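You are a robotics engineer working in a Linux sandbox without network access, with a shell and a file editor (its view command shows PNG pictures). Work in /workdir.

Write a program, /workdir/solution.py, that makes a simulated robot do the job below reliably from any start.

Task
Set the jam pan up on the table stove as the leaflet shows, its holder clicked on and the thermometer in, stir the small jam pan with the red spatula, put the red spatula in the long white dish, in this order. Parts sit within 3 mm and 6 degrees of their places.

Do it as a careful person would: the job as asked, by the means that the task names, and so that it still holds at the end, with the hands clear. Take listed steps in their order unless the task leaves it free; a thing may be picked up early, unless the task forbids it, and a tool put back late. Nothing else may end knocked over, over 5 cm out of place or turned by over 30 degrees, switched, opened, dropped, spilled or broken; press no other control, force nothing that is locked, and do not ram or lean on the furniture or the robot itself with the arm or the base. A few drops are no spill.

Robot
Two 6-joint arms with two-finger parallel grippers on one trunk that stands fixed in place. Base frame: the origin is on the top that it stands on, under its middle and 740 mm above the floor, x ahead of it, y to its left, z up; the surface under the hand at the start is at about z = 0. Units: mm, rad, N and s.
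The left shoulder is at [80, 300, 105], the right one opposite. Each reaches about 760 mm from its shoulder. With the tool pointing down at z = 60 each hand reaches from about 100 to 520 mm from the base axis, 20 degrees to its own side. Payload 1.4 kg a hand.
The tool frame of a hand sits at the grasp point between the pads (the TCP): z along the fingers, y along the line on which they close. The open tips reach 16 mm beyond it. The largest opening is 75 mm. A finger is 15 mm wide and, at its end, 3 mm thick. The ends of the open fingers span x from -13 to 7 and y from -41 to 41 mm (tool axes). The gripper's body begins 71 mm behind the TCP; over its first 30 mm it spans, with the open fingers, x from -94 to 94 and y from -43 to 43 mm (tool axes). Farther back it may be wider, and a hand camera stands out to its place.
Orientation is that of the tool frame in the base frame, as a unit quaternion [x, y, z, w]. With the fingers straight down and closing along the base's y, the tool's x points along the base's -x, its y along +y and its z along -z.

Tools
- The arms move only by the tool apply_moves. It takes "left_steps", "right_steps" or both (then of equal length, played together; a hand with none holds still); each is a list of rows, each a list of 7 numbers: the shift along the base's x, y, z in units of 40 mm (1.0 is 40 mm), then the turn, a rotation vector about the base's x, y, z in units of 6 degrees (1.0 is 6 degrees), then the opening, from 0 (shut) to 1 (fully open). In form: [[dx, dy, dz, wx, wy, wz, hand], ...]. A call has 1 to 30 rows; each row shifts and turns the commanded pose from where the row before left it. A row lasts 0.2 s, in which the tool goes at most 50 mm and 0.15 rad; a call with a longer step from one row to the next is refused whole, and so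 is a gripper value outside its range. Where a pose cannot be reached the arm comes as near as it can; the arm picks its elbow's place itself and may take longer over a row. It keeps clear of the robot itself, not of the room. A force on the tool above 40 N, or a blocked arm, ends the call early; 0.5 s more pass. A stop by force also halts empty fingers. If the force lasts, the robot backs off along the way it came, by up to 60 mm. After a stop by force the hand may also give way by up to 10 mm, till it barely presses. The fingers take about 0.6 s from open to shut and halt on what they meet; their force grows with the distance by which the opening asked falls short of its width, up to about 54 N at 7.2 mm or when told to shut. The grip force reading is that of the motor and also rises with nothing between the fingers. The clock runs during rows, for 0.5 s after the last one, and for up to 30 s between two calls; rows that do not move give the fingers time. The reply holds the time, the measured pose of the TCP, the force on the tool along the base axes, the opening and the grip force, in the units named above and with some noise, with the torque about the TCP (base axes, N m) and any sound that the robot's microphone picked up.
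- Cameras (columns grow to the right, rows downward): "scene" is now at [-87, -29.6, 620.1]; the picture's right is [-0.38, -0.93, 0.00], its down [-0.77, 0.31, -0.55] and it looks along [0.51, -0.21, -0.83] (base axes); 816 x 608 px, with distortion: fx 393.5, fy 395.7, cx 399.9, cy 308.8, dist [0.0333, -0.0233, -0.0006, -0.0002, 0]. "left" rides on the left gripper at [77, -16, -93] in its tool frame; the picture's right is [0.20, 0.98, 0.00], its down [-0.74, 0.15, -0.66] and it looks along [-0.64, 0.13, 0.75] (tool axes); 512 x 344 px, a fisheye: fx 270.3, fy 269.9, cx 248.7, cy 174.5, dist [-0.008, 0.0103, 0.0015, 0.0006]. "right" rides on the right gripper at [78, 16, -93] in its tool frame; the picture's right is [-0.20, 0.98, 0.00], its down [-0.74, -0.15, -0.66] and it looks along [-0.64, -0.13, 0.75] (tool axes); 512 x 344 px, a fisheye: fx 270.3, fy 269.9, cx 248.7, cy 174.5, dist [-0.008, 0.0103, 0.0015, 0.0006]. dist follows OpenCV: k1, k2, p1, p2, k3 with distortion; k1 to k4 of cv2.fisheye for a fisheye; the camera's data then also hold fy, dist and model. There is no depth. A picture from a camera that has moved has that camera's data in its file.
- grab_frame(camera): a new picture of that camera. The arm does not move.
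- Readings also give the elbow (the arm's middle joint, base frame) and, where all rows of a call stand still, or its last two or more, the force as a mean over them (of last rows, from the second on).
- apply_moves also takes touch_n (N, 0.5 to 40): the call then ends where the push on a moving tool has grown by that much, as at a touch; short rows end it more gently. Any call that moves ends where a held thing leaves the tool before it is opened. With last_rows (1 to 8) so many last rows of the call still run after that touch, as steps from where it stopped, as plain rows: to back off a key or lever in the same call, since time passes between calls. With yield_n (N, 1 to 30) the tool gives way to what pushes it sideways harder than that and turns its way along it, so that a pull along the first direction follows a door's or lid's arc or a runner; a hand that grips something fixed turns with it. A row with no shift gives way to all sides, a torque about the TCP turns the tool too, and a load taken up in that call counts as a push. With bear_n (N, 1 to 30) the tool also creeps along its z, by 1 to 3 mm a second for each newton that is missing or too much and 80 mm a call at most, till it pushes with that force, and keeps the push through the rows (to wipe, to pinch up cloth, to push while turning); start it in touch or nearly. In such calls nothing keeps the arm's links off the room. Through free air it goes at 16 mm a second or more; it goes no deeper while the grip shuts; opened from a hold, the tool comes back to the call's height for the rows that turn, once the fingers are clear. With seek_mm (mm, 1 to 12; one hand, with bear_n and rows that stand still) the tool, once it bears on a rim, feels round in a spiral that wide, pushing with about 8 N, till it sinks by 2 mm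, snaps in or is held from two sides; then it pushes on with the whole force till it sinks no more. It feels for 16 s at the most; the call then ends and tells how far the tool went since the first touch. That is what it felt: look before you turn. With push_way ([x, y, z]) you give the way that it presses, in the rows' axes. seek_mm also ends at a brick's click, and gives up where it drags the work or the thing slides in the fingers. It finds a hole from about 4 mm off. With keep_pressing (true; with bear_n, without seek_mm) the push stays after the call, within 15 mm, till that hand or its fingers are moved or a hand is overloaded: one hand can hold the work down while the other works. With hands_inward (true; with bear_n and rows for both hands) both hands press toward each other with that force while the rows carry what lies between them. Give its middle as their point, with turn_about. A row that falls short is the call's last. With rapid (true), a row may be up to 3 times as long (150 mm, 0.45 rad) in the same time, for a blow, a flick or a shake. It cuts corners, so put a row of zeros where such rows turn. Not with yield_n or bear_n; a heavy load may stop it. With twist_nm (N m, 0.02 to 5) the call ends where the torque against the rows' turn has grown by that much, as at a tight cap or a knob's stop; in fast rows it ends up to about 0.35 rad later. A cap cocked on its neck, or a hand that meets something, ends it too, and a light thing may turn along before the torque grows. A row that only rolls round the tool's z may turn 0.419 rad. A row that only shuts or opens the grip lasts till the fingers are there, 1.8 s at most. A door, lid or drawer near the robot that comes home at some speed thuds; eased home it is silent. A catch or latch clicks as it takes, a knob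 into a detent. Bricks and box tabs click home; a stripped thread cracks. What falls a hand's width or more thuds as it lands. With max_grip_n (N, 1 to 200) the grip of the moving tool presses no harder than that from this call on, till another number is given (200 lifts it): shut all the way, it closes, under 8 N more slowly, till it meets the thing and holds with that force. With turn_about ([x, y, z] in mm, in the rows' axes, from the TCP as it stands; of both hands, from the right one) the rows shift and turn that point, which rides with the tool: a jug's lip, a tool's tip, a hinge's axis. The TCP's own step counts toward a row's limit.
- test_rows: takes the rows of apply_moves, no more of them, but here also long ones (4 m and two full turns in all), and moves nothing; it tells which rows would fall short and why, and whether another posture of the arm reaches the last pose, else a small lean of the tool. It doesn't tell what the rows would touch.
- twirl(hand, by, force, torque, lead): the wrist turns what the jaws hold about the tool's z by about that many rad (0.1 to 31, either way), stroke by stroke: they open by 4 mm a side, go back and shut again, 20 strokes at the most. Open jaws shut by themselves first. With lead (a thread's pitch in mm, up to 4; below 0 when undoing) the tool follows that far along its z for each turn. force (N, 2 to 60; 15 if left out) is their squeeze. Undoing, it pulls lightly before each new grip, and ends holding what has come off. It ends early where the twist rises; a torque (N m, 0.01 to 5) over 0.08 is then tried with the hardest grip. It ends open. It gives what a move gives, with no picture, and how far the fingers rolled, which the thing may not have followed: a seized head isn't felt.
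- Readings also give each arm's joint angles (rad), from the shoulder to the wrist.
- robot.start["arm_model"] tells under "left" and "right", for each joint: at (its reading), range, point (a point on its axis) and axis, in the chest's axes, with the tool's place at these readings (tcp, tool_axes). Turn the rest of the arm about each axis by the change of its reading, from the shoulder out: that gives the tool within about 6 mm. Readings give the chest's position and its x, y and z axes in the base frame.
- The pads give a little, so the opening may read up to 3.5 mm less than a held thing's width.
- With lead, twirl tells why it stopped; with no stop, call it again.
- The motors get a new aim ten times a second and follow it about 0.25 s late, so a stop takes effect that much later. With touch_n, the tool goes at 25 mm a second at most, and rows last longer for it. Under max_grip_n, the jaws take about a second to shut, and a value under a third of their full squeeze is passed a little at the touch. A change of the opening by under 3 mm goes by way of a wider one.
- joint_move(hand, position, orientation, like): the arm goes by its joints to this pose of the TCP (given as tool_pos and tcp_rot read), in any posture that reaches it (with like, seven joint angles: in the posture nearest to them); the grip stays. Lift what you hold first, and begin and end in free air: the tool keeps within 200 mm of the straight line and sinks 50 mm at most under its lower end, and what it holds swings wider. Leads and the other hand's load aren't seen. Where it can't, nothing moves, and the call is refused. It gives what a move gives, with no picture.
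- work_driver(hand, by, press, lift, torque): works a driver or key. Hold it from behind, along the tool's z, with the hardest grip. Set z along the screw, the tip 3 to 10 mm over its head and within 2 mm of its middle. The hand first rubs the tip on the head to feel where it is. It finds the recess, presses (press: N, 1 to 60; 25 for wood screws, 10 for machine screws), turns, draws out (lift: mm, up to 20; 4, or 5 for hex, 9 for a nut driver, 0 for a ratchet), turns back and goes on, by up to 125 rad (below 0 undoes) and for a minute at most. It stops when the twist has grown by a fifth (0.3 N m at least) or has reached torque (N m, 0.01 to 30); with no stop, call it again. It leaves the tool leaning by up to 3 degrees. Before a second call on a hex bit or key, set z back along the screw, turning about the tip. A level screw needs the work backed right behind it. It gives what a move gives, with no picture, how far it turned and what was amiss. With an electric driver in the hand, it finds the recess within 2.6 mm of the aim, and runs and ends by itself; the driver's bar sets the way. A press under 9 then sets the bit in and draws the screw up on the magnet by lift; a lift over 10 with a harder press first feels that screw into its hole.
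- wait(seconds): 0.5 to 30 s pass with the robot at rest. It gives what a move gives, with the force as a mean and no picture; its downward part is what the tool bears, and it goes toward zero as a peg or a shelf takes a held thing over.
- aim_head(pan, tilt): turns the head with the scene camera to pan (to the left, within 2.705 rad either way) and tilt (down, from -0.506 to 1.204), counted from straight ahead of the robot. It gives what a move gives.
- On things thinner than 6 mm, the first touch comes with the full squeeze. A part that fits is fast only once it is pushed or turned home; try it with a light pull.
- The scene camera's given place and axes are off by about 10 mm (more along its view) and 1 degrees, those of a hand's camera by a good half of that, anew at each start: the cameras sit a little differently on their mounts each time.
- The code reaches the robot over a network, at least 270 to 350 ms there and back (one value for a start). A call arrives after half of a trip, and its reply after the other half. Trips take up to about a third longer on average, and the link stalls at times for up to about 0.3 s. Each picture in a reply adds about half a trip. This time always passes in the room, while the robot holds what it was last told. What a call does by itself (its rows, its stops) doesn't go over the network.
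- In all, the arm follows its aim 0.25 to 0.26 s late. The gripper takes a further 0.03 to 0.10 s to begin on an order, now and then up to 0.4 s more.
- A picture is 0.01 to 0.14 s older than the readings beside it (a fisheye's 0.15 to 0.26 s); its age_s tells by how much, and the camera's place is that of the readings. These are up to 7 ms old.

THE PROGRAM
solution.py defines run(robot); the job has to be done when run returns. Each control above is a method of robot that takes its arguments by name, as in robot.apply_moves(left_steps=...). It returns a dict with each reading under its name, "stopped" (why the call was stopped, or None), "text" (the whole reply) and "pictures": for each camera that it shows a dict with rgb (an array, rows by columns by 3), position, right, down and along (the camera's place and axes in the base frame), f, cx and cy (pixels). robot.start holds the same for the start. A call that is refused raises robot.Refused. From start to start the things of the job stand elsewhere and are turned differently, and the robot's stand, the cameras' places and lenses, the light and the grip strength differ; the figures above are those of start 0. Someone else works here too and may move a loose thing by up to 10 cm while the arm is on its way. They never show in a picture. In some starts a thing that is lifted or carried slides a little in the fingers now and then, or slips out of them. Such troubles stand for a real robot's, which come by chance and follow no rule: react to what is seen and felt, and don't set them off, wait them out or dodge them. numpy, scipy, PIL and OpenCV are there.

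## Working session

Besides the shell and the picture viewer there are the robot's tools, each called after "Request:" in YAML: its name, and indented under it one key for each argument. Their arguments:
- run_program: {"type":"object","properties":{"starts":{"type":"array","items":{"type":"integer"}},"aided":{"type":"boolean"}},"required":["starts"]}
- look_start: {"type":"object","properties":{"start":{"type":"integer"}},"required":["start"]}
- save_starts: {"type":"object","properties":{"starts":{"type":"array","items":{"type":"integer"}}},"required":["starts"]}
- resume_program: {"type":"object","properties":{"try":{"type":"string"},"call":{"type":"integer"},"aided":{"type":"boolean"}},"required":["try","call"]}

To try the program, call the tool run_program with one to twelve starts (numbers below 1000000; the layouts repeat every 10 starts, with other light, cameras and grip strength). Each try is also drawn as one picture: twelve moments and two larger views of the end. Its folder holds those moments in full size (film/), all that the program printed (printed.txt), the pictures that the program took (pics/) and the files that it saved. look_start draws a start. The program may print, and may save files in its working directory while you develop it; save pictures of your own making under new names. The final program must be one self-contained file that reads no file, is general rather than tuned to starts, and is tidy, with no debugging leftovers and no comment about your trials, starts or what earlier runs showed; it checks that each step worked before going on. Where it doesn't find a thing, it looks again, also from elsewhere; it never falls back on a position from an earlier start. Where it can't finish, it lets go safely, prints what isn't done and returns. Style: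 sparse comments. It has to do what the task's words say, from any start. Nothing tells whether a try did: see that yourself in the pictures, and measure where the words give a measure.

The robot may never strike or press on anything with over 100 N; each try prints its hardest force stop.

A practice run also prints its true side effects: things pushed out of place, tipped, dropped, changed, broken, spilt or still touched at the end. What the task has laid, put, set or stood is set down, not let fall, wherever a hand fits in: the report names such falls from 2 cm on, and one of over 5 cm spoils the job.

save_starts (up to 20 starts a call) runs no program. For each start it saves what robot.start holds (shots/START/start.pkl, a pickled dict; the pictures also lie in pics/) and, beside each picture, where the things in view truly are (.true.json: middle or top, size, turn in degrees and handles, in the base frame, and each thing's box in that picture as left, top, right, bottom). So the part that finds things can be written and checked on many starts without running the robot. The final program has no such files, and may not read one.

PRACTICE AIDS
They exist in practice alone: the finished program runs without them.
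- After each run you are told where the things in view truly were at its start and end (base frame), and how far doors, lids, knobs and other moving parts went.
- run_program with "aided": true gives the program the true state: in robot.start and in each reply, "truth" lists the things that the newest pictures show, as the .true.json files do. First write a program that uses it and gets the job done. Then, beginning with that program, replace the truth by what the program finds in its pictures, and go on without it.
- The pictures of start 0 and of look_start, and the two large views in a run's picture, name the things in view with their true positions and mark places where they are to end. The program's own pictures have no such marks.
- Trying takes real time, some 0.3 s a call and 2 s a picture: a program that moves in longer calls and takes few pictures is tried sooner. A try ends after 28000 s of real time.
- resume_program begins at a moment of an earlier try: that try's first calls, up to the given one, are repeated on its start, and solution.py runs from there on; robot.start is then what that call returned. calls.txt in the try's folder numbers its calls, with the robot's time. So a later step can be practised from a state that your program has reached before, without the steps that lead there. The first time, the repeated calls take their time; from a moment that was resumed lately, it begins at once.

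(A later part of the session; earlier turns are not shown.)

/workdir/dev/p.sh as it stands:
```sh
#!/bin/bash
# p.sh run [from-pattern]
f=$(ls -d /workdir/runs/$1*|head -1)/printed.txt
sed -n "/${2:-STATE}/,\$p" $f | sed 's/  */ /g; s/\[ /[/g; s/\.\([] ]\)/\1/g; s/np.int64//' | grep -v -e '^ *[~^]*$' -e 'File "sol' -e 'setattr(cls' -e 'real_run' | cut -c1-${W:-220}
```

```bash
cd /workdir; dev/p.sh 010
```

```text
17 26 STATE crown cpu 56
17 26 PLAN crown ('take', 'right', (1)) 3.6
18 61 go r 11 [387 -498 86] off [-1.1 -0 2 ] dq [8 -42 18 9 34 -11] F [-1.6, 0.3, -0.3] op 74.9
19 61 see#9 right crown 1.23/1.00 d3.4
20 64 go r 4 [387 -498 55] off [0.6 -0.1 1.1] dq [4 5 -34 28 -2 -8] F [0.7, 0.0, -0.1] op 74.9
21 64 see#10 right crown 1.11/1.00 d1.0
21 64 steer 2 calls [0.7 -0.8 1.1 0.1 -0.3 0.1]
22 67 go r 3 [387 -498 28] off [-0.4 0.6 -0.6] dq [-2 -22 45 -35 -17 -16] F [-1.0, 0.8, -0.4] op 74.9
23 67 see#11 right crown 1.04/1.00 d0.3
23 67 steer 2 calls [-0.2 -0.5 -0.5 0.2 0.1 0 ]
24 69 grip right (0, 30) 56.0 26.7
25 72 go r 5 [387 -498 54] off [0.2 -0.4 -4.2] dq [-4 72 -4 -17 7 5] F [1.0, -0.4, -1.4] op 56.0
26 72 see#12 right crown 0.91/0.87 d0.5
26 72 PLAN crown ('finish', 'right', (0)) 1.8
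27 76 go r 11 [413 -234 112] off [1.9 0.6 1.4] dq [12 12 -54 19 -11 9] F [2.1, -0.3, 0.5] op 55.6
28 76 see#13 right crown 0.86/0.87 d0.4 stove 0.96/0.54 d2.3
29 78 go r 2 [411 -235 95] off [-0.6 -0.3 -0.7] dq [-9 -4 23 -7 -1 9] F [0.8, -1.2, -0.7] op 55.6
30 78 see#14 right crown 0.80/0.87 d0.1 stove 0.98/0.50 d1.6
31 81 go r 1 [411 -235 96] off [-0.3 -0.2 0.6] dq [-7 -33 28 -20 -8 10] F [1.7, -0.1, -1.4] op 55.6
32 81 see#15 right crown 0.81/0.87 d0.1 stove 0.99/0.52 d0.7
32 81 steer 4 calls [0.3 -0.4 1.1 0.3 0.1 0.1]
33 84 go r 5 [411 -235 74] off [-1 -0.5 1.7] dq [-3 -19 -13 42 6 15] F [0.2, 0.5, 0.3] op 55.6
34 84 see#16 right crown 0.83/0.81 d0.0 stove 0.84/0.48 d0.3
35 86 go r 1 [410 -236 74] off [-1.2 -0.1 -0.8] dq [4 -13 31 -13 1 17] F [-1.5, 0.7, -0.6] op 55.6
36 88 grip right (75,) 74.9 0.1
37 90 go r 5 [410 -236 118] off [-0.5 -0.1 -0.8] dq [6 3 15 -2 -1 -4] F [-0.7, -1.1, -0.6] op 74.9
38 90 see#17 right crown 1.11/0.93 d0.9 stove 0.96/0.58 d0.6
38 90 SEAT crown [0.3 -0.4 -0.1 -0.2 -0.2 -0.3]
38 90 STATE lid cpu 58
38 90 PLAN lid ('take', 'right', (34)) 2.2
39 94 go r 9 [468 -491 90] off [-0.2 -0.3 1.4] dq [0 -22 4 -1 -7 6] F [-0.1, 0.6, 0.1] op 74.9
40 94 see#18 right lid 1.11/1.00 d1.3
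41 97 go r 4 [474 -493 59] off [-0.7 0.9 0.1] dq [-3 0 -5 30 -16 4] F [2.2, -0.2, 0.7] op 74.9
42 97 see#19 right lid 1.14/1.00 d0.6
42 97 steer 2 calls [-0.1 -0.1 0.2 0.3 -0.2 0.2]
43 100 go r 3 [481 -495 34] off [0.5 1.2 -1 ] dq [12 16 -5 4 -6 14] F [0.7, -0.6, 0.4] op 74.9
44 100 see#20 right lid 1.02/1.00 d1.0
45 102 go r 1 [479 -495 31] off [-0.8 1.4 -3.9] dq [7 16 62 -45 -15 -6] F [-0.8, 0.4, -0.5] op 74.9
46 102 see#21 right lid 0.97/1.00 d1.3
47 104 go r 1 [480 -496 34] off [0.1 -0.1 -1.5] dq [-1 34 -23 15 -1 3] F [-0.7, 0.5, -1.5] op 74.9
48 104 see#22 right lid 1.02/1.00 d0.8
48 104 steer 6 calls [0.5 -0.7 -0.8 0.1 -0.2 0 ]
49 107 grip right (0, 25) 52.5 26.1
50 110 go r 5 [478 -495 60] off [-2.2 0.8 -4 ] dq [-6 14 58 -7 2 -4] F [-1.1, 0.6, -1.7] op 52.5
51 110 see#23 right lid 1.00/0.77 d1.0
51 110 PLAN lid ('finish', 'right', (8)) 0.8
52 114 go r 9 [410 -239 119] off [0.6 -1.8 4 ] dq [-8 -42 -39 43 18 -22] F [0.9, 0.4, -0.1] op 52.5
53 114 see#24 right lid 0.99/0.74 d0.2 crown 1.04/0.72 d0.5 stove 0.90/0.47 d0.7 pan 0.86/0.53 d1.0
54 117 go r 3 [409 -237 97] off [0.3 -0.6 -2.4] dq [3 41 4 -9 17 -4] F [-0.3, -1.4, -1.6] op 52.5
55 117 see#25 right lid 0.75/0.75 d0.1 crown 0.83/0.59 d0.9 stove 0.85/0.50 d1.4 pan 0.81/0.37 d0.6
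56 120 go r 1 [409 -237 101] off [-0.2 -0.1 0.9] dq [-5 -23 7 -3 4 -5] F [-1.2, -0.5, -1.6] op 52.5
57 120 see#26 right lid 0.78/0.77 d0.1 crown 1.02/0.61 d0.3 stove 0.93/0.50 d0.4 pan 0.83/0.42 d0.5
57 120 steer 4 calls [0.5 0 1.7 -0 0.1 -0.2]
58 122 go r 3 [407 -237 90] off [-1.9 -0.4 3.3] dq [0 -30 -41 95 11 -1] F [-1.4, -0.9, 2.7] op 52.5
59 122 see#27 right lid 0.70/0.74 d0.1 crown 0.86/0.46 d0.8 stove 0.90/0.50 d0.6 pan 0.95/0.35 d0.9
60 125 go r 1 [407 -237 91] off [0.3 0.1 0 ] dq [-9 6 -5 -7 -2 -9] F [-0.9, -0.3, -1.5] op 52.5
61 126 grip right (72.5,) 72.4 0.2
62 129 go r 5 [399 -238 137] off [1.8 0.9 2.3] dq [9 8 -60 14 9 -4] F [0.6, 1.0, -0.7] op 72.4
63 129 see#28 right lid 0.83/1.00 d1.5 crown 0.72/0.55 d1.4 stove 0.91/0.51 d1.7 pan 0.93/0.65 d2.2
63 129 SEAT lid [-2.2 1.3 1.8 0.6 -0.1 -0.2]
63 129 STATE support cpu 61
63 129 PLAN support ('take', 'right', (22)) 1.8
64 133 go l 9 [215 190 156] off [-1.2 3 0.5] dq [-71 -15 -22 86 34 41] F [1.4, 1.7, 2.0] op 74.9
65 137 go r 10 [234 25 97] off [0.3 1.3 1.6] dq [-5 3 -39 12 -12 24] F [1.2, 1.3, 0.7] op 28.0
66 137 see#29 right suppo 0.96/0.88 d1.8
67 140 go r 4 [239 30 68] off [0.1 0 0.8] dq [-4 -12 -2 3 7 28] F [-0.9, -1.1, -0.4] op 28.0
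68 140 see#30 right suppo 0.95/0.83 d1.7
68 140 steer 2 calls [0.8 1.5 0.7 -0.1 0.1 -0.3]
69 142 go r 3 [242 34 43] off [-0.1 -0.5 0.2] dq [3 -17 19 -7 10 -2] F [-0.8, -2.6, -0.3] op 28.0
70 142 see#31 right suppo 0.86/0.78 d0.8
70 142 steer 2 calls [-0.5 -1.1 0 -0 0.1 0.2]
71 144 grip right (0, 200) 5.6 53.8
72 147 go r 5 [240 32 69] off [-1.2 -3.1 -4.4] dq [-3 76 -8 79 10 3] F [0.1, 1.9, -1.0] op 5.6
73 147 see#32 right suppo 0.91/0.73 d1.0
73 147 PLAN support ('finish', 'right', (0)) 0.6
74 152 go r 14 [362 -206 111] off [-1.1 0.9 -1.5] dq [28 52 -31 63 9 12] F [1.4, 1.0, -1.8] op 5.6
75 152 see#33 right suppo 1.08/0.73 d0.3 stove 1.07/0.66 d1.2
76 155 go r 2 [362 -209 98] off [-1.2 -1.6 1.2] dq [-22 -72 49 -15 -0 10] F [-0.5, -0.5, -2.2] op 5.6
77 155 see#34 right suppo 0.93/0.73 d0.2 stove 1.08/0.59 d0.4
78 157 go r 1 [362 -207 96] off [-1.6 0.7 -0.7] dq [21 -13 33 -16 -7 8] F [-0.9, -0.6, -3.4] op 5.6
79 157 see#35 right suppo 1.08/0.73 d0.1 stove 1.10/0.58 d1.4
80 159 go r 1 [363 -209 97] off [-0.1 -1.4 -0.1] dq [-25 -14 8 -14 -10 6] F [0.4, -0.5, -3.7] op 5.6
81 159 see#36 right suppo 0.88/0.73 d0.1 stove 1.10/0.60 d0.3
82 162 go r 1 [363 -207 97] off [-0.2 0.3 0.1] dq [3 -4 2 1 -5 2] F [0.2, -0.3, -2.2] op 5.6
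83 162 see#37 right suppo 1.00/0.73 d0.1 stove 1.06/0.60 d0.7
84 164 go r 1 [363 -207 97] off [-0.1 0.8 0.3] dq [29 4 -11 9 -20 5] F [0.4, -0.2, -2.6] op 5.6
85 164 see#38 right suppo 0.96/0.73 d0.0 stove 1.04/0.60 d0.3
86 166 go r 1 [363 -208 96] off [0.1 -0.4 -0.2] dq [-16 6 -1 3 -19 1] F [0.0, -0.1, -2.7] op 5.6
87 166 see#39 right suppo 0.91/0.73 d0.0 stove 1.11/0.59 d1.1
88 169 go r 1 [363 -208 96] off [0.4 -0.4 -0.2] dq [7 15 -10 6 29 10] F [0.2, 0.1, -3.7] op 5.6
89 169 see#40 right suppo 0.93/0.73 d0.1 stove 1.08/0.60 d0.7
89 169 steer 14 calls [0.5 -0.4 0 -0.2 0.2 0.1]
90 171 go r 2 [362 -207 89] off [-0.9 0.5 3 ] dq [11 -8 -61 88 -6 4] F [-0.8, 2.0, -0.2] op 5.6
91 171 see#41 right suppo 0.85/0.73 d0.3 stove 1.06/0.58 d0.6
92 174 go r 1 [362 -207 89] off [-0.6 -0.2 -0.6] dq [7 -4 18 -13 -1 6] F [-1.0, -0.5, -2.4] op 5.6
93 175 grip right (25.6,) 25.5 0.0
94 177 go r 5 [355 -201 136] off [3.6 0.4 3.9] dq [-9 -58 -20 -72 16 -1] F [0.2, -0.8, -0.3] op 25.5
95 177 see#42 right suppo 0.93/0.88 d0.8 stove 1.10/0.62 d0.7
95 177 SEAT support [-1.1 0.3 1 0 0 0.1]
95 177 STATE pan cpu 64
95 177 PLAN pan ('take', 'right', (27)) 2.6
96 182 go r 14 [421 106 125] off [2 1.6 5.7] dq [-10 -29 -48 -26 -18 -17] F [-1.6, -1.6, -1.2] op 25.5
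97 182 see#43 right pan 1.04/0.85 d1.8
98 185 go r 4 [427 116 93] off [0.7 -0.9 -0.5] dq [-9 -23 54 -41 2 -14] F [-0.9, -1.2, -1.0] op 25.5
99 185 see#44 right pan 1.06/0.80 d0.5
99 185 steer 2 calls [-1.3 -0.1 0.2 -0.2 0.1 0.2]
100 188 go r 3 [433 126 70] off [-1 -1.6 -2.1] dq [2 15 1 45 25 12] F [-2.3, -2.1, -0.8] op 25.5
101 188 see#45 right pan 1.03/0.72 d1.0
102 190 go r 1 [434 126 72] off [-0.4 -0.8 -0.3] dq [-3 -7 14 11 -2 8] F [-3.3, -4.6, -2.0] op 25.5
103 190 see#46 right pan 0.96/0.73 d0.6
104 192 go r 1 [433 127 72] off [-0.5 -0.3 0.4] dq [-3 -12 11 14 -15 -3] F [-0.2, -1.3, -0.2] op 25.5
105 192 see#47 right pan 1.04/0.73 d0.7
106 195 go r 1 [433 127 72] off [-0.8 -0.6 0.5] dq [7 -41 64 -41 6 -14] F [-2.9, -3.9, -1.1] op 25.5
107 195 see#48 right pan 0.93/0.74 d0.5
107 195 steer 8 calls [-0.6 -0.1 1.5 -0.1 0.1 -0 ]
108 197 grip right (0, 200) 4.5 53.3
109 199 go r 5 [430 122 97] off [-3.2 -4.8 -5.3] dq [-7 133 -191 290 5 -5] F [0.8, 1.7, -5.7] op 4.5
110 199 see#49 right pan 1.09/0.68 d2.2
110 199 PLAN pan ('finish', 'right', (0)) 0.9
111 206 go r 23 [335 -220 178] off [-2.2 -0.5 -1.5] dq [1 39 -14 72 12 33] F [1.8, 0.3, -5.0] op 4.5
112 210 go l 11 [448 -82 152] off [-2.6 0.6 2.2] dq [20 -93 106 -49 30 -4] F [-4.3, 1.8, -2.8] op 74.9
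113 210 see#50 right pan 0.93/0.67 d1.3 stove --
114 210 see#51 left pan 0.72/0.77 d3.3 stove 0.84/0.55 d2.7
115 213 go r 2 [333 -221 163] off [-5.3 -1.4 -1.6] dq [-2 25 -9 149 19 -21] F [2.6, -0.3, -4.0] op 4.5
116 213 see#52 right pan 0.96/0.66 d1.1 stove 0.94/0.17 d3.0
117 213 see#53 left pan 0.64/0.84 d0.8 stove 0.79/0.55 d0.7
118 216 go r 1 [337 -220 163] off [-1.8 -1.1 -1.9] dq [-12 7 26 27 12 4] F [1.7, -0.1, -5.3] op 4.5
119 216 see#54 right pan 0.98/0.66 d0.6 stove 0.96/0.16 d0.7
120 216 see#55 left pan 0.65/0.86 d0.6 stove 0.80/0.55 d0.5
121 219 go r 1 [336 -219 163] off [-2 0.2 -1.7] dq [6 6 26 24 19 13] F [1.1, 0.0, -6.1] op 4.5
122 219 see#56 right pan 0.98/0.66 d0.4 stove 1.00/0.17 d0.3
123 219 see#57 left pan 0.66/0.86 d0.3 stove 0.81/0.55 d0.4
124 222 go r 1 [337 -219 163] off [-1.1 0.4 -1.2] dq [8 -1 28 -0 23 12] F [2.6, 0.0, -5.6] op 4.5
125 222 see#58 right pan 0.97/0.65 d0.2 stove 0.98/0.17 d1.7
126 222 see#59 left pan 0.62/0.87 d2.3 stove 0.81/0.54 d0.6
127 225 go r 1 [338 -219 163] off [0.2 0.4 -1.6] dq [-4 39 8 -18 -19 0] F [1.9, -0.6, -6.0] op 4.5
128 225 see#60 right pan 0.98/0.66 d0.6 stove 1.07/0.16 d1.2
129 225 see#61 left pan 0.64/0.85 d1.0 stove 0.79/0.55 d0.5
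129 225 steer 15 calls [0.1 -0.3 -0.4 0.1 0.4 -0.1]
130 228 go r 3 [337 -219 153] off [-0.9 0.1 2.6] dq [4 -36 -27 39 -2 -5] F [1.0, -0.4, -4.2] op 4.5
131 228 see#62 right pan 0.97/0.65 d0.3 stove 1.12/0.17 d0.7
132 228 see#63 left pan 0.68/0.85 d0.7 stove 0.82/0.54 d0.3
133 231 go r 1 [336 -220 153] off [0.3 0 -0.9] dq [1 29 1 -16 12 1] F [2.7, 0.3, 0.4] op 4.5
134 232 grip right (24.5,) 24.8 0.0
135 235 go r 5 [340 -240 195] off [6.5 0.1 1.9] dq [-3 -36 10 -172 0 -16] F [-0.2, 0.5, 0.0] op 24.8
136 235 see#64 right pan 0.97/0.85 d2.5 stove --
137 235 see#65 left pan 0.65/0.87 d0.9 stove 0.78/0.55 d0.4
137 235 SEAT pan [-0.2 -2.3 1.2 -0.4 -0.3 0.8]
137 235 STATE holder cpu 68
137 235 PLAN holder ('take', 'right', (5)) 2.4
138 240 go r 12 [241 -512 101] off [3.3 -8.8 2.5] dq [-10 -17 -2 -221 5 -31] F [1.0, -1.5, 0.4] op 57.7
139 240 see#66 right holde 1.53/1.00 d4.1
140 243 go r 4 [255 -503 76] off [2.1 -1.4 1.1] dq [19 -25 16 -79 -5 17] F [-1.0, 0.5, 0.2] op 57.7
141 243 see#67 right holde 1.47/1.00 d0.6
142 245 go r 1 [254 -501 73] off [0.5 0.3 -1.5] dq [4 31 9 -20 -12 13] F [-0.3, -0.7, -1.7] op 57.7
143 245 see#68 right holde 1.46/1.00 d0.1
143 245 steer 4 calls [-0.4 -0.7 -1.2 0.3 -0.2 -0.3]
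144 248 go r 4 [267 -501 55] off [0.2 -0.3 0.8] dq [-10 26 -44 47 -21 -19] F [0.1, -1.1, -0.4] op 57.7
145 248 see#69 right holde 1.10/1.00 d0.6
145 248 steer 2 calls [0.2 0.3 0.4 0.3 -0.1 0 ]
146 250 grip right (0, 200) 35.3 52.9
147 253 go r 5 [266 -502 87] off [-0.9 -0.2 1.8] dq [-15 -54 8 6 16 -0] F [0.4, -0.6, -0.9] op 35.3
148 253 see#70 right holde 1.12/0.92 d1.0
148 253 PLAN holder ('finish', 'right', (0)) 1.1
149 258 go r 12 [467 -220 224] off [0.5 0.4 3.3] dq [12 -8 -53 26 20 10] F [-1.9, 0.8, -0.8] op 35.3
150 258 see#71 right holde 1.08/0.92 d0.2 pan 1.35/0.46 d2.3
151 260 go r 3 [469 -219 203] off [1.8 0.2 -3 ] dq [2 21 46 -67 13 -6] F [-1.3, -0.4, -3.1] op 35.3
152 260 see#72 right holde 1.11/0.92 d0.2 pan 1.31/0.47 d0.7
153 262 go r 1 [466 -220 202] off [-0.9 -0.6 -3.2] dq [-4 22 31 13 5 3] F [1.0, 0.7, 0.0] op 35.3
154 262 see#73 right holde 1.12/0.92 d0.1 pan 1.37/0.49 d0.5
155 265 go r 1 [466 -220 206] off [-0.8 -0.9 0.1] dq [-16 -39 55 -31 -3 -3] F [-0.1, 0.2, -1.0] op 35.3
156 265 see#74 right holde 1.08/0.92 d0.1 pan 1.34/0.48 d0.5
156 265 steer 6 calls [-0.6 0.2 1.2 0 0.3 -0.1]
157 268 go r 5 [466 -220 185] off [-0.6 -0.4 2.4] dq [-3 -36 -2 5 5 -0] F [-0.6, 0.2, 0.6] op 35.3
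158 270 go r 1 [466 -220 184] off [-0.7 -0.3 1.6] dq [-7 -39 10 -1 -4 -6] F [-3.6, -0.9, 2.0] op 35.3
159 271 go r 1 [467 -220 183] off [0.3 -0.1 0.7] dq [0 7 -24 28 -2 1] F [-0.8, -0.2, 8.2] op 35.3
160 273 go r 1 [468 -220 181] off [1.5 -0.2 -1.7] dq [-2 -16 71 -98 14 -5] F [-3.8, -0.3, 8.2] op 35.3
161 274 TEXT None heard: snap
161 274 go r 1 [469 -219 180] off [2.2 -0.1 -2.5] dq [6 48 -2 -37 24 -3] F [-0.7, 0.1, 15.6] op 35.3
162 276 go r 1 [467 -220 176] off [0.2 -0.1 -6.7] dq [6 47 83 -62 35 3] F [-2.2, -0.5, 20.0] op 35.3
163 276 see#75 right holde 1.10/0.92 d0.1 pan 1.17/0.43 d5.3
164 279 go r 1 [467 -219 183] off [0.3 0.1 6.7] dq [-13 -73 -38 -5 -23 -4] F [-2.5, -1.3, 1.4] op 35.3
165 280 grip right (55.3,) 55.3 0.1
166 283 go r 5 [447 -224 223] off [1.4 1.1 0.4] dq [1 -17 30 -66 -37 -33] F [-2.0, 1.1, -1.8] op 55.3
167 283 see#76 right holde 1.40/1.00 d4.8 pan 1.27/0.46 d5.1
167 283 SEAT holder [0 2.6 2.9 1.6 -0.5 -0.1]
167 283 END cpu 71
```

```bash
cd /workdir && ls && wc -l src/* dev/*.py && cat src/p1_geo.py src/p2_parts.py
```

```text
dev
pics
runs
shots
solution.py
src
start0
tmp
   203 src/p1_geo.py
   178 src/p2_parts.py
   429 src/p3_see.py
   143 src/p4_find.py
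   293 src/p5_plan.py
    99 src/p6_move.py
   282 src/p7_job.py
    91 dev/base0.py
    81 dev/bun.py
    48 dev/cam.py
    20 dev/cu.py
    20 dev/e1.py
    15 dev/e2.py
    35 dev/e3.py
    33 dev/e4.py
    25 dev/e5.py
     8 dev/ed.py
    13 dev/err.py
    28 dev/err2.py
    49 dev/ffit.py
    85 dev/kin.py
    17 dev/kin0.py
    51 dev/lib.py
    93 dev/mesh.py
    13 dev/mk.py
    14 dev/mont.py
    23 dev/ov.py
    43 dev/pl.py
    15 dev/plot.py
   164 dev/pm.py
    27 dev/r1.py
    16 dev/r2.py
    36 dev/r3.py
     3 dev/r4.py
   157 dev/t.py
   108 dev/tail.py
    12 dev/util.py
    16 dev/v.py
    10 dev/zoom.py
  2996 total
"""Sets up the table stove with its jam pan, stirs the jam and lays the spatula in the dish.

Lengths are in mm and angles in rad; poses are 4 x 4 matrices in the base frame.
"""
from collections import namedtuple
from itertools import product

import cv2
import numpy as np
from scipy.ndimage import gaussian_filter1d, maximum_filter1d
from scipy.sparse.csgraph import dijkstra
from scipy.spatial.transform import Rotation

PI = np.pi
DEG = PI / 180
X_AXIS, Y_AXIS, UP = np.eye(3)
RANDOM = np.random.default_rng(0)
norm = np.linalg.norm


# Geometry

def unit(v):
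    v = np.asarray(v, float)
    return v / (norm(v, axis=-1, keepdims=True) + 1e-12)


def wrap(a):
    return (a + PI) % (2 * PI) - PI


def circle(n):
    return np.arange(n) * 2 * PI / n


def rot(v):
    v = np.array(v, float)
    return Rotation.from_rotvec(v.reshape(-1, 3)).as_matrix().reshape(v.shape + (3,))


def pose(R=np.eye(3), p=(0, 0, 0)):
    T = np.zeros(np.broadcast_shapes(np.shape(R)[:-2], np.shape(p)[:-1]) + (4, 4))
    T[..., :3, :3], T[..., :3, 3], T[..., 3, 3] = R, p, 1
    return T


def shift(x=0.0, y=0.0, z=0.0):
    return pose(p=np.stack(np.broadcast_arrays(x, y, z), -1))


def turn(axis, angle):
    return pose(rot(np.multiply.outer(angle, axis)))


def inv(T):
    R = np.swapaxes(T[..., :3, :3], -1, -2)
    return pose(R, -(R @ T[..., :3, 3:])[..., 0])


def xf(T, P):
    """Points P (n x 3) in each of the frames T."""
    return P @ np.swapaxes(T[..., :3, :3], -1, -2) + T[..., None, :3, 3]


def twist(x):
    return pose(rot(x[..., 3:]), x[..., :3])


def six(T):
    return np.r_[T[:3, 3], Rotation.from_matrix(T[:3, :3]).as_rotvec()]


def adjoint(T):
    R = T[:3, :3]
    return np.block([[R, np.cross(T[:3, 3], R.T).T], [np.zeros((3, 3)), R]])


def heading(T):
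    return np.arctan2(T[..., 1, 0] - T[..., 0, 1], T[..., 0, 0] + T[..., 1, 1])


def spread(mm, degrees):
    return np.diag(np.r_[np.broadcast_to(mm, 3), np.broadcast_to(degrees, 3) * DEG] ** 2)


# The arms

SIDE = {"left": 1.0, "right": -1.0}
OTHER = {"left": "right", "right": "left"}
Q_LOW = np.array([-2.583, -1.536, 0.035, -1.536, 0.2, -2.059])
Q_HIGH = np.array([3.019, 2.059, 3.054, 1.536, 2.94, 2.059])
BACKLASH = np.radians([0.2, 0.04, 0.02, 0.06, 0.14, 0.17])
TOOL_OFFSET, TOOL_NOISE = shift(-0.9), spread(0.8, 0.2)
LINK_WEIGHTS = [(1, 12.8, [0, 0, 132]), (2, 9.8, [120, 0, 55]), (3, 4.4, [60, 0, 5]), (4, 3.9, [35, 0, 0]),
                (5, 6.4, [85, 0, -15])]
MOUNT = {"left": pose(rot(np.radians([-34.34, -28.04, 74.67])), [77.5, -16, -93.2]),
         "right": pose(rot(np.radians([-29.51, -36.3, 96.8])), [77.5, 16, -93.2])}


def read_pose(reply, hand):
    return pose(Rotation.from_quat(reply[hand + "_tcp_rot"]).as_matrix(), reply[hand + "_tool_pos"])


def joint_axes(hand):
    s = SIDE[hand]
    return np.array([-s * UP, Y_AXIS, Y_AXIS, Y_AXIS, s * UP, -s * X_AXIS])


def link_frames(hand, q):
    offsets = [[60, 300 * SIDE[hand], 105], [20, 0, 0], [0, 0, 264], [245, 0, 60], [74, 0, 0], [0, 0, 0]]
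    angles = q - np.array([0, 0, PI / 2, 0, PI / 2, 0])
    frames = [np.eye(4)]
    for i, axis in enumerate(joint_axes(hand)):
        frames.append(frames[-1] @ pose(rot(angles[..., i, None] * axis), offsets[i]))
    return frames[1:] + [frames[-1] @ shift(166.3, 0, -44) @ turn(Y_AXIS, PI / 2)]


def fk(hand, q):
    return link_frames(hand, q)[-1]


def ik(hand, T):
    """Joint angles for tool poses, and how much nearer or farther the wrist could be."""
    s, R = SIDE[hand], T[..., :3, :3]
    wrist = T[..., :3, 3] - 44 * R[..., 0] - 166.3 * R[..., 2] - [60, 300 * s, 105]
    yaw, radius = np.arctan2(wrist[..., 1], wrist[..., 0]), np.hypot(wrist[..., 0], wrist[..., 1])
    cos, sin = np.cos(yaw)[..., None], np.sin(yaw)[..., None]
    ahead, across = cos * R[..., 0, :] + sin * R[..., 1, :], cos * R[..., 1, :] - sin * R[..., 0, :]
    pitch = np.arctan2(-R[..., 2, 2], ahead[..., 2])
    x, z = radius - 20 - 74 * np.cos(pitch), wrist[..., 2] + 74 * np.sin(pitch)
    a, b, d = 264.0, np.hypot(245, 60), np.hypot(x, z)
    lean = np.arctan2(x, z) - np.arccos(np.clip((a * a + d * d - b * b) / (2 * a * d), -1, 1))
    fore = np.arctan2(a * np.cos(lean) - z, x - a * np.sin(lean)) + np.arctan2(60, 245)
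    q = np.stack([-s * yaw, lean, fore - lean + PI / 2, wrap(pitch - fore),
                  PI / 2 + s * np.arcsin(np.clip(across[..., 2], -1, 1)),
                  -s * np.arctan2(across[..., 0], across[..., 1])], -1)
    return q, np.minimum(a + b - 4 - d, radius - 70)


def joint_twists(hand, frames):
    frames = np.array(frames[:6])
    axes = np.einsum("ijk,ik->ij", frames[:, :3, :3], joint_axes(hand))
    return np.c_[np.cross(frames[:, :3, 3], axes), axes].T


def torques(hand, q, weights):
    """Joint torques in N m from weights, each given as link, newtons and place on that link."""
    frames = link_frames(hand, q)
    twists = joint_twists(hand, frames)
    return sum(-newtons * np.r_[UP, np.cross(xf(frames[link], np.array(at))[0], UP)] @ twists * (np.arange(6) <= link)
               for link, newtons, at in weights) / 1000


def own_load(hand, q):
    return torques(hand, q, LINK_WEIGHTS) - [0, 5, 5.3, 0.5, 0, 0]


def finger_back(z):
    return -5.8 - 0.888 * (14.8 - z)


def finger_thickness(z):
    return np.interp(z, [-53.3, -11.8, 14.8], [24.7, 7.5, 2.7])


def finger_balls(opening):
    return np.array([(x, side * (opening / 2 + y), z, 0.5)
                     for z, n in ((15.5, 2), (6, 3), (-6, 3), (-20, 3), (-36, 4), (-53, 4))
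                     for x in np.linspace(finger_back(z), 7, n) for y in (0, finger_thickness(z)) for side in (1, -1)])


def palm_balls(hand):
    y = -18 * SIDE[hand]
    return np.array([(x, y, -82, 23) for x, y in product((-72, -40, -8), (-38, 0, 38))]
                    + [(-44, 0, -125, 32), (-44, 0, -166, 34), (85, y, -102, 20), (55, y * 0.7, -110, 12),
                       (25, y * 0.4, -116, 12), (0, y * 0.2, -120, 12)], float)


def arm_balls(hand, q, carried):
    """Balls (x, y, z, radius) that cover an arm, followed by those that its tool carries."""
    frames = link_frames(hand, q)
    groups = [(1, np.array([(0, 0, z, 38) for z in (0, 55, 110, 165, 215)] + [(0, 0, 264, 50)])),
              (2, np.array([(45, 0, 50, 50), (100, 0, 60, 42), (150, 0, 60, 40), (200, 0, 60, 40), (245, 0, 60, 42)])),
              (3, np.array([(35, 0, 0, 36), (74, 0, 40, 40)])), (6, np.r_[palm_balls(hand), carried])]
    return np.concatenate([xf_balls(frames[i], balls) for i, balls in groups], -2)


def dots(P):
    return np.concatenate([P, 0 * P[..., :1]], -1)


def xf_balls(T, balls):
    centres = xf(T, balls[..., :3])
    return np.concatenate([centres, np.broadcast_to(balls[..., 3:], centres[..., :1].shape)], -1)


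def ball_gap(a, b):
    """The least distance between two sets of balls."""
    p, q = a[..., :3], np.swapaxes(b[..., :3], -1, -2)
    squares = np.sum(p * p, -1, keepdims=True) + np.sum(q * q, -2, keepdims=True) - 2 * p @ q
    return (np.abs(squares) ** 0.5 - a[..., 3:] - b[..., None, :, 3]).min((-1, -2))


# Shapes

class Mesh:
    """Closed triangle pieces, each with a paint, and the edges that a camera can see on them."""

    def __init__(self, *pieces):
        tris, ends, normals, paints = [], [], [], []
        for V, F, paint in pieces:
            V, where = np.unique(np.round(V, 4), axis=0, return_inverse=True)
            F = where.ravel()[F]
            N = np.cross(V[F[:, 1]] - V[F[:, 0]], V[F[:, 2]] - V[F[:, 0]])
            F, N = F[norm(N, axis=1) > 1e-6], N[norm(N, axis=1) > 1e-6]
            if np.sum(N * V[F[:, 0]]) < 0:
                F, N = F[:, ::-1], -N
            E = np.sort(np.concatenate([F[:, [0, 1]], F[:, [1, 2]], F[:, [2, 0]]]), axis=1)
            order = np.lexsort(E.T)
            E, N = E[order], unit(np.tile(N, (3, 1)))[order]
            i = np.flatnonzero((E[1:] == E[:-1]).all(1) & (np.sum(N[1:] * N[:-1], 1) < 0.9999))
            tris.append(V[F])
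            ends.append(V[E[i]])
            normals.append(np.stack([N[i], N[i + 1]], 1))
            paints += [paint] * len(i)
        self.tris, self.ends, self.normals = np.concatenate(tris), np.concatenate(ends), np.concatenate(normals)
        self.paints = np.array(paints)
        self.sharp = np.sum(self.normals[:, 0] * self.normals[:, 1], 1) < 0.6
        self.corners = np.unique(self.ends.reshape(-1, 3), axis=0)
        self.middle = (self.corners.min(0) + self.corners.max(0)) / 2
        self.radius = norm(self.corners - self.middle, axis=1).max()
        dense = np.concatenate(np.linspace(self.ends[:, 0], self.ends[:, 1], 12))
        self.skin = dense[np.unique(dense // (self.radius / 5), axis=0, return_index=True)[1]]

    def edge_points(self, eye, spacing, most):
        """Points, directions, outward normals (zero on creases) and paints of the edges that face the eye."""
        a, b = self.ends[:, 0], self.ends[:, 1]
        front = np.einsum("ijk,ik->ij", self.normals, eye - a) > 0
        rim = front[:, 0] != front[:, 1]
        i = np.flatnonzero(rim | (self.sharp & front.all(1)))
        seen = norm(unit(a[i] - eye) - unit(b[i] - eye), axis=1)
        seen /= max(spacing, seen.sum() / most)
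        total = np.r_[0, np.cumsum(seen)]
        at = np.arange(0.5, total[-1])
        k = np.searchsorted(total, at) - 1
        part, i = (at - total[k]) / seen[k], i[k]
        return (a[i] + part[:, None] * (b[i] - a[i]), unit(b[i] - a[i]), self.normals[i].sum(1) * rim[i, None],
                self.paints[i])


def loft(sections, paint, closed=False):
    S = np.asarray(sections, float)
    n, m = S.shape[:2]
    i, j = np.meshgrid(np.arange(n if closed else n - 1), np.arange(m), indexing="ij")
    a, b, c, d = (((i + di) % n * m + (j + dj) % m).ravel() for di, dj in ((0, 0), (0, 1), (1, 1), (1, 0)))
    F = [np.c_[a, b, c], np.c_[a, c, d]]
    if not closed:
        k = np.arange(1, m - 1)
        F += [np.c_[0 * k, k + 1, k], np.c_[0 * k, k, k + 1] + (n - 1) * m]
    return S.reshape(-1, 3), np.concatenate(F), paint


def lathe(profile, paint, n=48):
    return loft([[(r * np.cos(a), r * np.sin(a), z) for r, z in profile] for a in circle(n)], paint, True)


def slab(x0, x1, y0, y1, z):
    return [(x0, y0, z), (x1, y0, z), (x1, y1, z), (x0, y1, z)]


def box(x0, x1, y0, y1, z0, z1, paint):
    return loft([slab(x0, x1, y0, y1, z) for z in (z0, z1)], paint)


def rounded(hx, hy, r, z, n=4):
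    return [((hx - r) * sx + r * np.cos(a), (hy - r) * sy + r * np.sin(a), z)
            for k, (sx, sy) in enumerate(((1, 1), (-1, 1), (-1, -1), (1, -1)))
            for a in (k + np.linspace(0, 1, n)) * PI / 2]


def placed(piece, T):
    return xf(T, piece[0]), piece[1], piece[2]


def stove_mesh():
    top = 55.8
    return Mesh(loft([rounded(120.4, 120.4, 6, 7), rounded(120.4, 120.4, 6, 47.1), rounded(118.9, 118.9, 4.5, 50.6),
                      rounded(115.4, 115.4, 1, 52.1)], "cream"),
                box(-111.1, 111.1, -111.1, 111.1, 40, top, "steel"),
                lathe([(91, top + 0.01), (94.2, top + 0.01), (94.2, top + 3), (92.1, top + 3)], "steel"),
                lathe([(0, top), (9.4, top), (9.4, top + 6.7), (8.4, top + 9.3), (0, top + 9.3)], "steel", 24),
                placed(lathe([(0, top), (2.2, top), (2.2, 68.5), (1, 72.5), (0, 72.5)], "white", 10), shift(0, -24.9)),
                placed(lathe([(0, 0), (13, 0), (12.6, 11), (0, 11)], "black", 20),
                       shift(72.5, -120.5, 29) @ turn(X_AXIS, PI / 2)))


def crown_mesh():
    gap = np.arcsin(5.9 / 28.8)
    outer = [(5.9, -20.2), *((28.8 * np.sin(a), -28.8 * np.cos(a)) for a in np.linspace(gap, 2 * PI - gap, 37)), (-5.9, -20.2)]
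    inner = [(10.5 * np.sin(a), -10.5 * np.cos(a)) for a in np.r_[0, 0.3, np.linspace(0.62, 2 * PI - 0.62, 39), -0.3]]
    outer = [(0, -20.2), (3, -20.2), *outer, (-3, -20.2)]
    return Mesh(loft([[(*i, 0), (*o, 0), (*o, 16.5), (*i, 16.5)] for o, i in zip(outer, inner)], "brass", True))


def support_mesh():
    prong = loft([[(a, -2.9, low), (a, 2.9, low), (b, 2.9, high), (b, -2.9, high)]
                  for a, low, b, high in ((82.4, 3, 86.5, 3), (82.4, 29, 86.5, 35.4), (36.5, 29, 36.5, 35.4))], "black")
    tip = loft([slab(79.9, 86.5, -2.9, 2.9, 35.4), slab(85.2, 86.5, -2.9, 2.9, 42.9)], "black")
    return Mesh(lathe([(81, 0), (88, 0), (88, 7.8), (81, 7.8)], "black"),
                *(placed(piece, T) for T in turn(UP, circle(4)) for piece in (prong, tip)))


def pan_mesh():
    path = np.array([(72, -29.1), (99.9, -23.6), (104.1, -21.4), (105.9, -17.6)])
    path = np.r_[path, path[::-1] * [1, -1]]
    ways = unit(np.diff(path, axis=0))
    ways = unit(np.r_[ways[:1], ways[1:] + ways[:-1], ways[-1:]])
    handle = loft([[(x + 4.2 * np.cos(a) * v, y - 4.2 * np.cos(a) * u, 67.7 + 4.2 * np.sin(a)) for a in circle(10)]
                   for (x, y), (u, v) in zip(path, ways)], "purple")
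    wall = [(0, 0), (72.4, 0), (75.4, 3), (77.9, 75.5), (74.8, 75.5), (72.2, 8), (68.2, 4), (0, 4)]
    rib = lathe([(0, 53), (2.8, 54), (2.8, 73.5), (0, 74.5)], "red", 10)
    return Mesh(lathe(wall, "purple"), handle, placed(handle, turn(UP, PI)),
                *(placed(rib, shift(x, 79.3)) for x in (-13, 13)))


def holder_mesh():
    half = np.array([((9.1, -14.1), (9.1, -11.3)), ((17.9, -14.1), (15, -11.3)), ((17.9, 1.7), (15, -1.4))])
    sleeve = [[(*a, 0), (*b, 0), (*b, 28.3), (*a, 28.3)] for a, b in np.r_[half, half[::-1] * [-1, 1]]]
    clip = [[(-9, *a), (9, *a), (9, *b), (-9, *b)]
            for a, b in (((2, 16.8), (2, 32.2)), ((9.4, 16.8), (13.6, 32.2)), ((12.1, 2.2), (13.6, 2.2)))]
    return Mesh(loft(sleeve, "red"), loft(clip, "red"))


def thermometer_mesh():
    return Mesh(loft([slab(-w, w, -t, t, z) for w, t, z in ((8.4, 1.5, 0), (13.9, 3.1, 10.8), (13.9, 3.1, 180))], "steel"),
                box(-11.6, 11.6, -3.4, -2, 12, 162.5, "white"), box(-14.4, 14.4, -5, 5, 168.5, 205, "black"))


def spatula_mesh():
    def ovals(*sizes):
        return [[(w * np.cos(a), t * np.sin(a), z) for a in circle(12)] for w, t, z in sizes]
    return Mesh(loft(ovals((19.4, 1, 0), (25.4, 1.5, 7), (26.4, 3, 58.4), (12.3, 5, 79.8)), "red"),
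                loft(ovals((9.2, 4.1, 70), (9.2, 4.1, 243), (4.2, 3.1, 250)), "white"))


def dish_mesh():
    return Mesh(loft([rounded(141, 41, 25, 0, 7), rounded(145, 45, 29, 15, 7)], "white"))


def finger_mesh(side):
    def section(z):
        inner, outer, back = 0.0447 * (14.8 - z) - 0.08, finger_thickness(z), finger_back(z)
        return [(6.97, side * inner, z), (6.9, side * outer, z), (back + 2, side * outer * 0.6, z), (back, side * inner, z)]
    return Mesh(loft([section(z) for z in (14.8, -11.8, -53.3, -75)], "black"))


def lid_mesh():
    profile = [(0, 0), (9, 0), (9, 6.3), (25.4, 6.3), (26.4, 7.3), (26.4, 13.7), (25.4, 14.7), (0, 16)]
    return Mesh(lathe(profile, "black", 36))


BOARD, PLATE, DISH_FLOOR = 10.0, 55.8, 4.0
LYING = turn(X_AXIS, -PI / 2)
# symmetry: the turns in which a body looks the same; rests: how it may lie on what is under it;
# slack: how far its height and tilt may differ from that (mm, degrees); clarity: the score of a true fit.
Part = namedtuple("Part", "mesh symmetry rests slack clarity")
PARTS = {
    "stove": Part(stove_mesh(), 4, [shift()], (0.5, 0.15), 0.30),
    "pan": Part(pan_mesh(), 2, [shift()], (1.5, 0.7), 0.42),
    "support": Part(support_mesh(), 4, [shift()], (1.5, 1), 0.48),
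    "spatula": Part(spatula_mesh(), 1, [shift(z=17) @ LYING], (4, 1.5), 0.55),
    "lid": Part(lid_mesh(), 36, [shift(z=1.5)], (2, 2), 0.72),
    "dish": Part(dish_mesh(), 2, [shift()], (0.5, 0.2), 0.5),
    "thermometer": Part(thermometer_mesh(), 1, [shift(z=17) @ LYING], (4, 1.5), 0.4),
    "crown": Part(crown_mesh(), 36, [shift()], (1.5, 1), 0.42),
    "holder": Part(holder_mesh(), 1, [shift(z=13) @ turn(X_AXIS, 3 * DEG)], (4, 3), 0.37)}
MESH = {name: part.mesh for name, part in PARTS.items()}
FINGERS = {1: finger_mesh(1), -1: finger_mesh(-1)}
PALM = Mesh(box(-80, 14, -75, 75, -130, -58, "black"))
```

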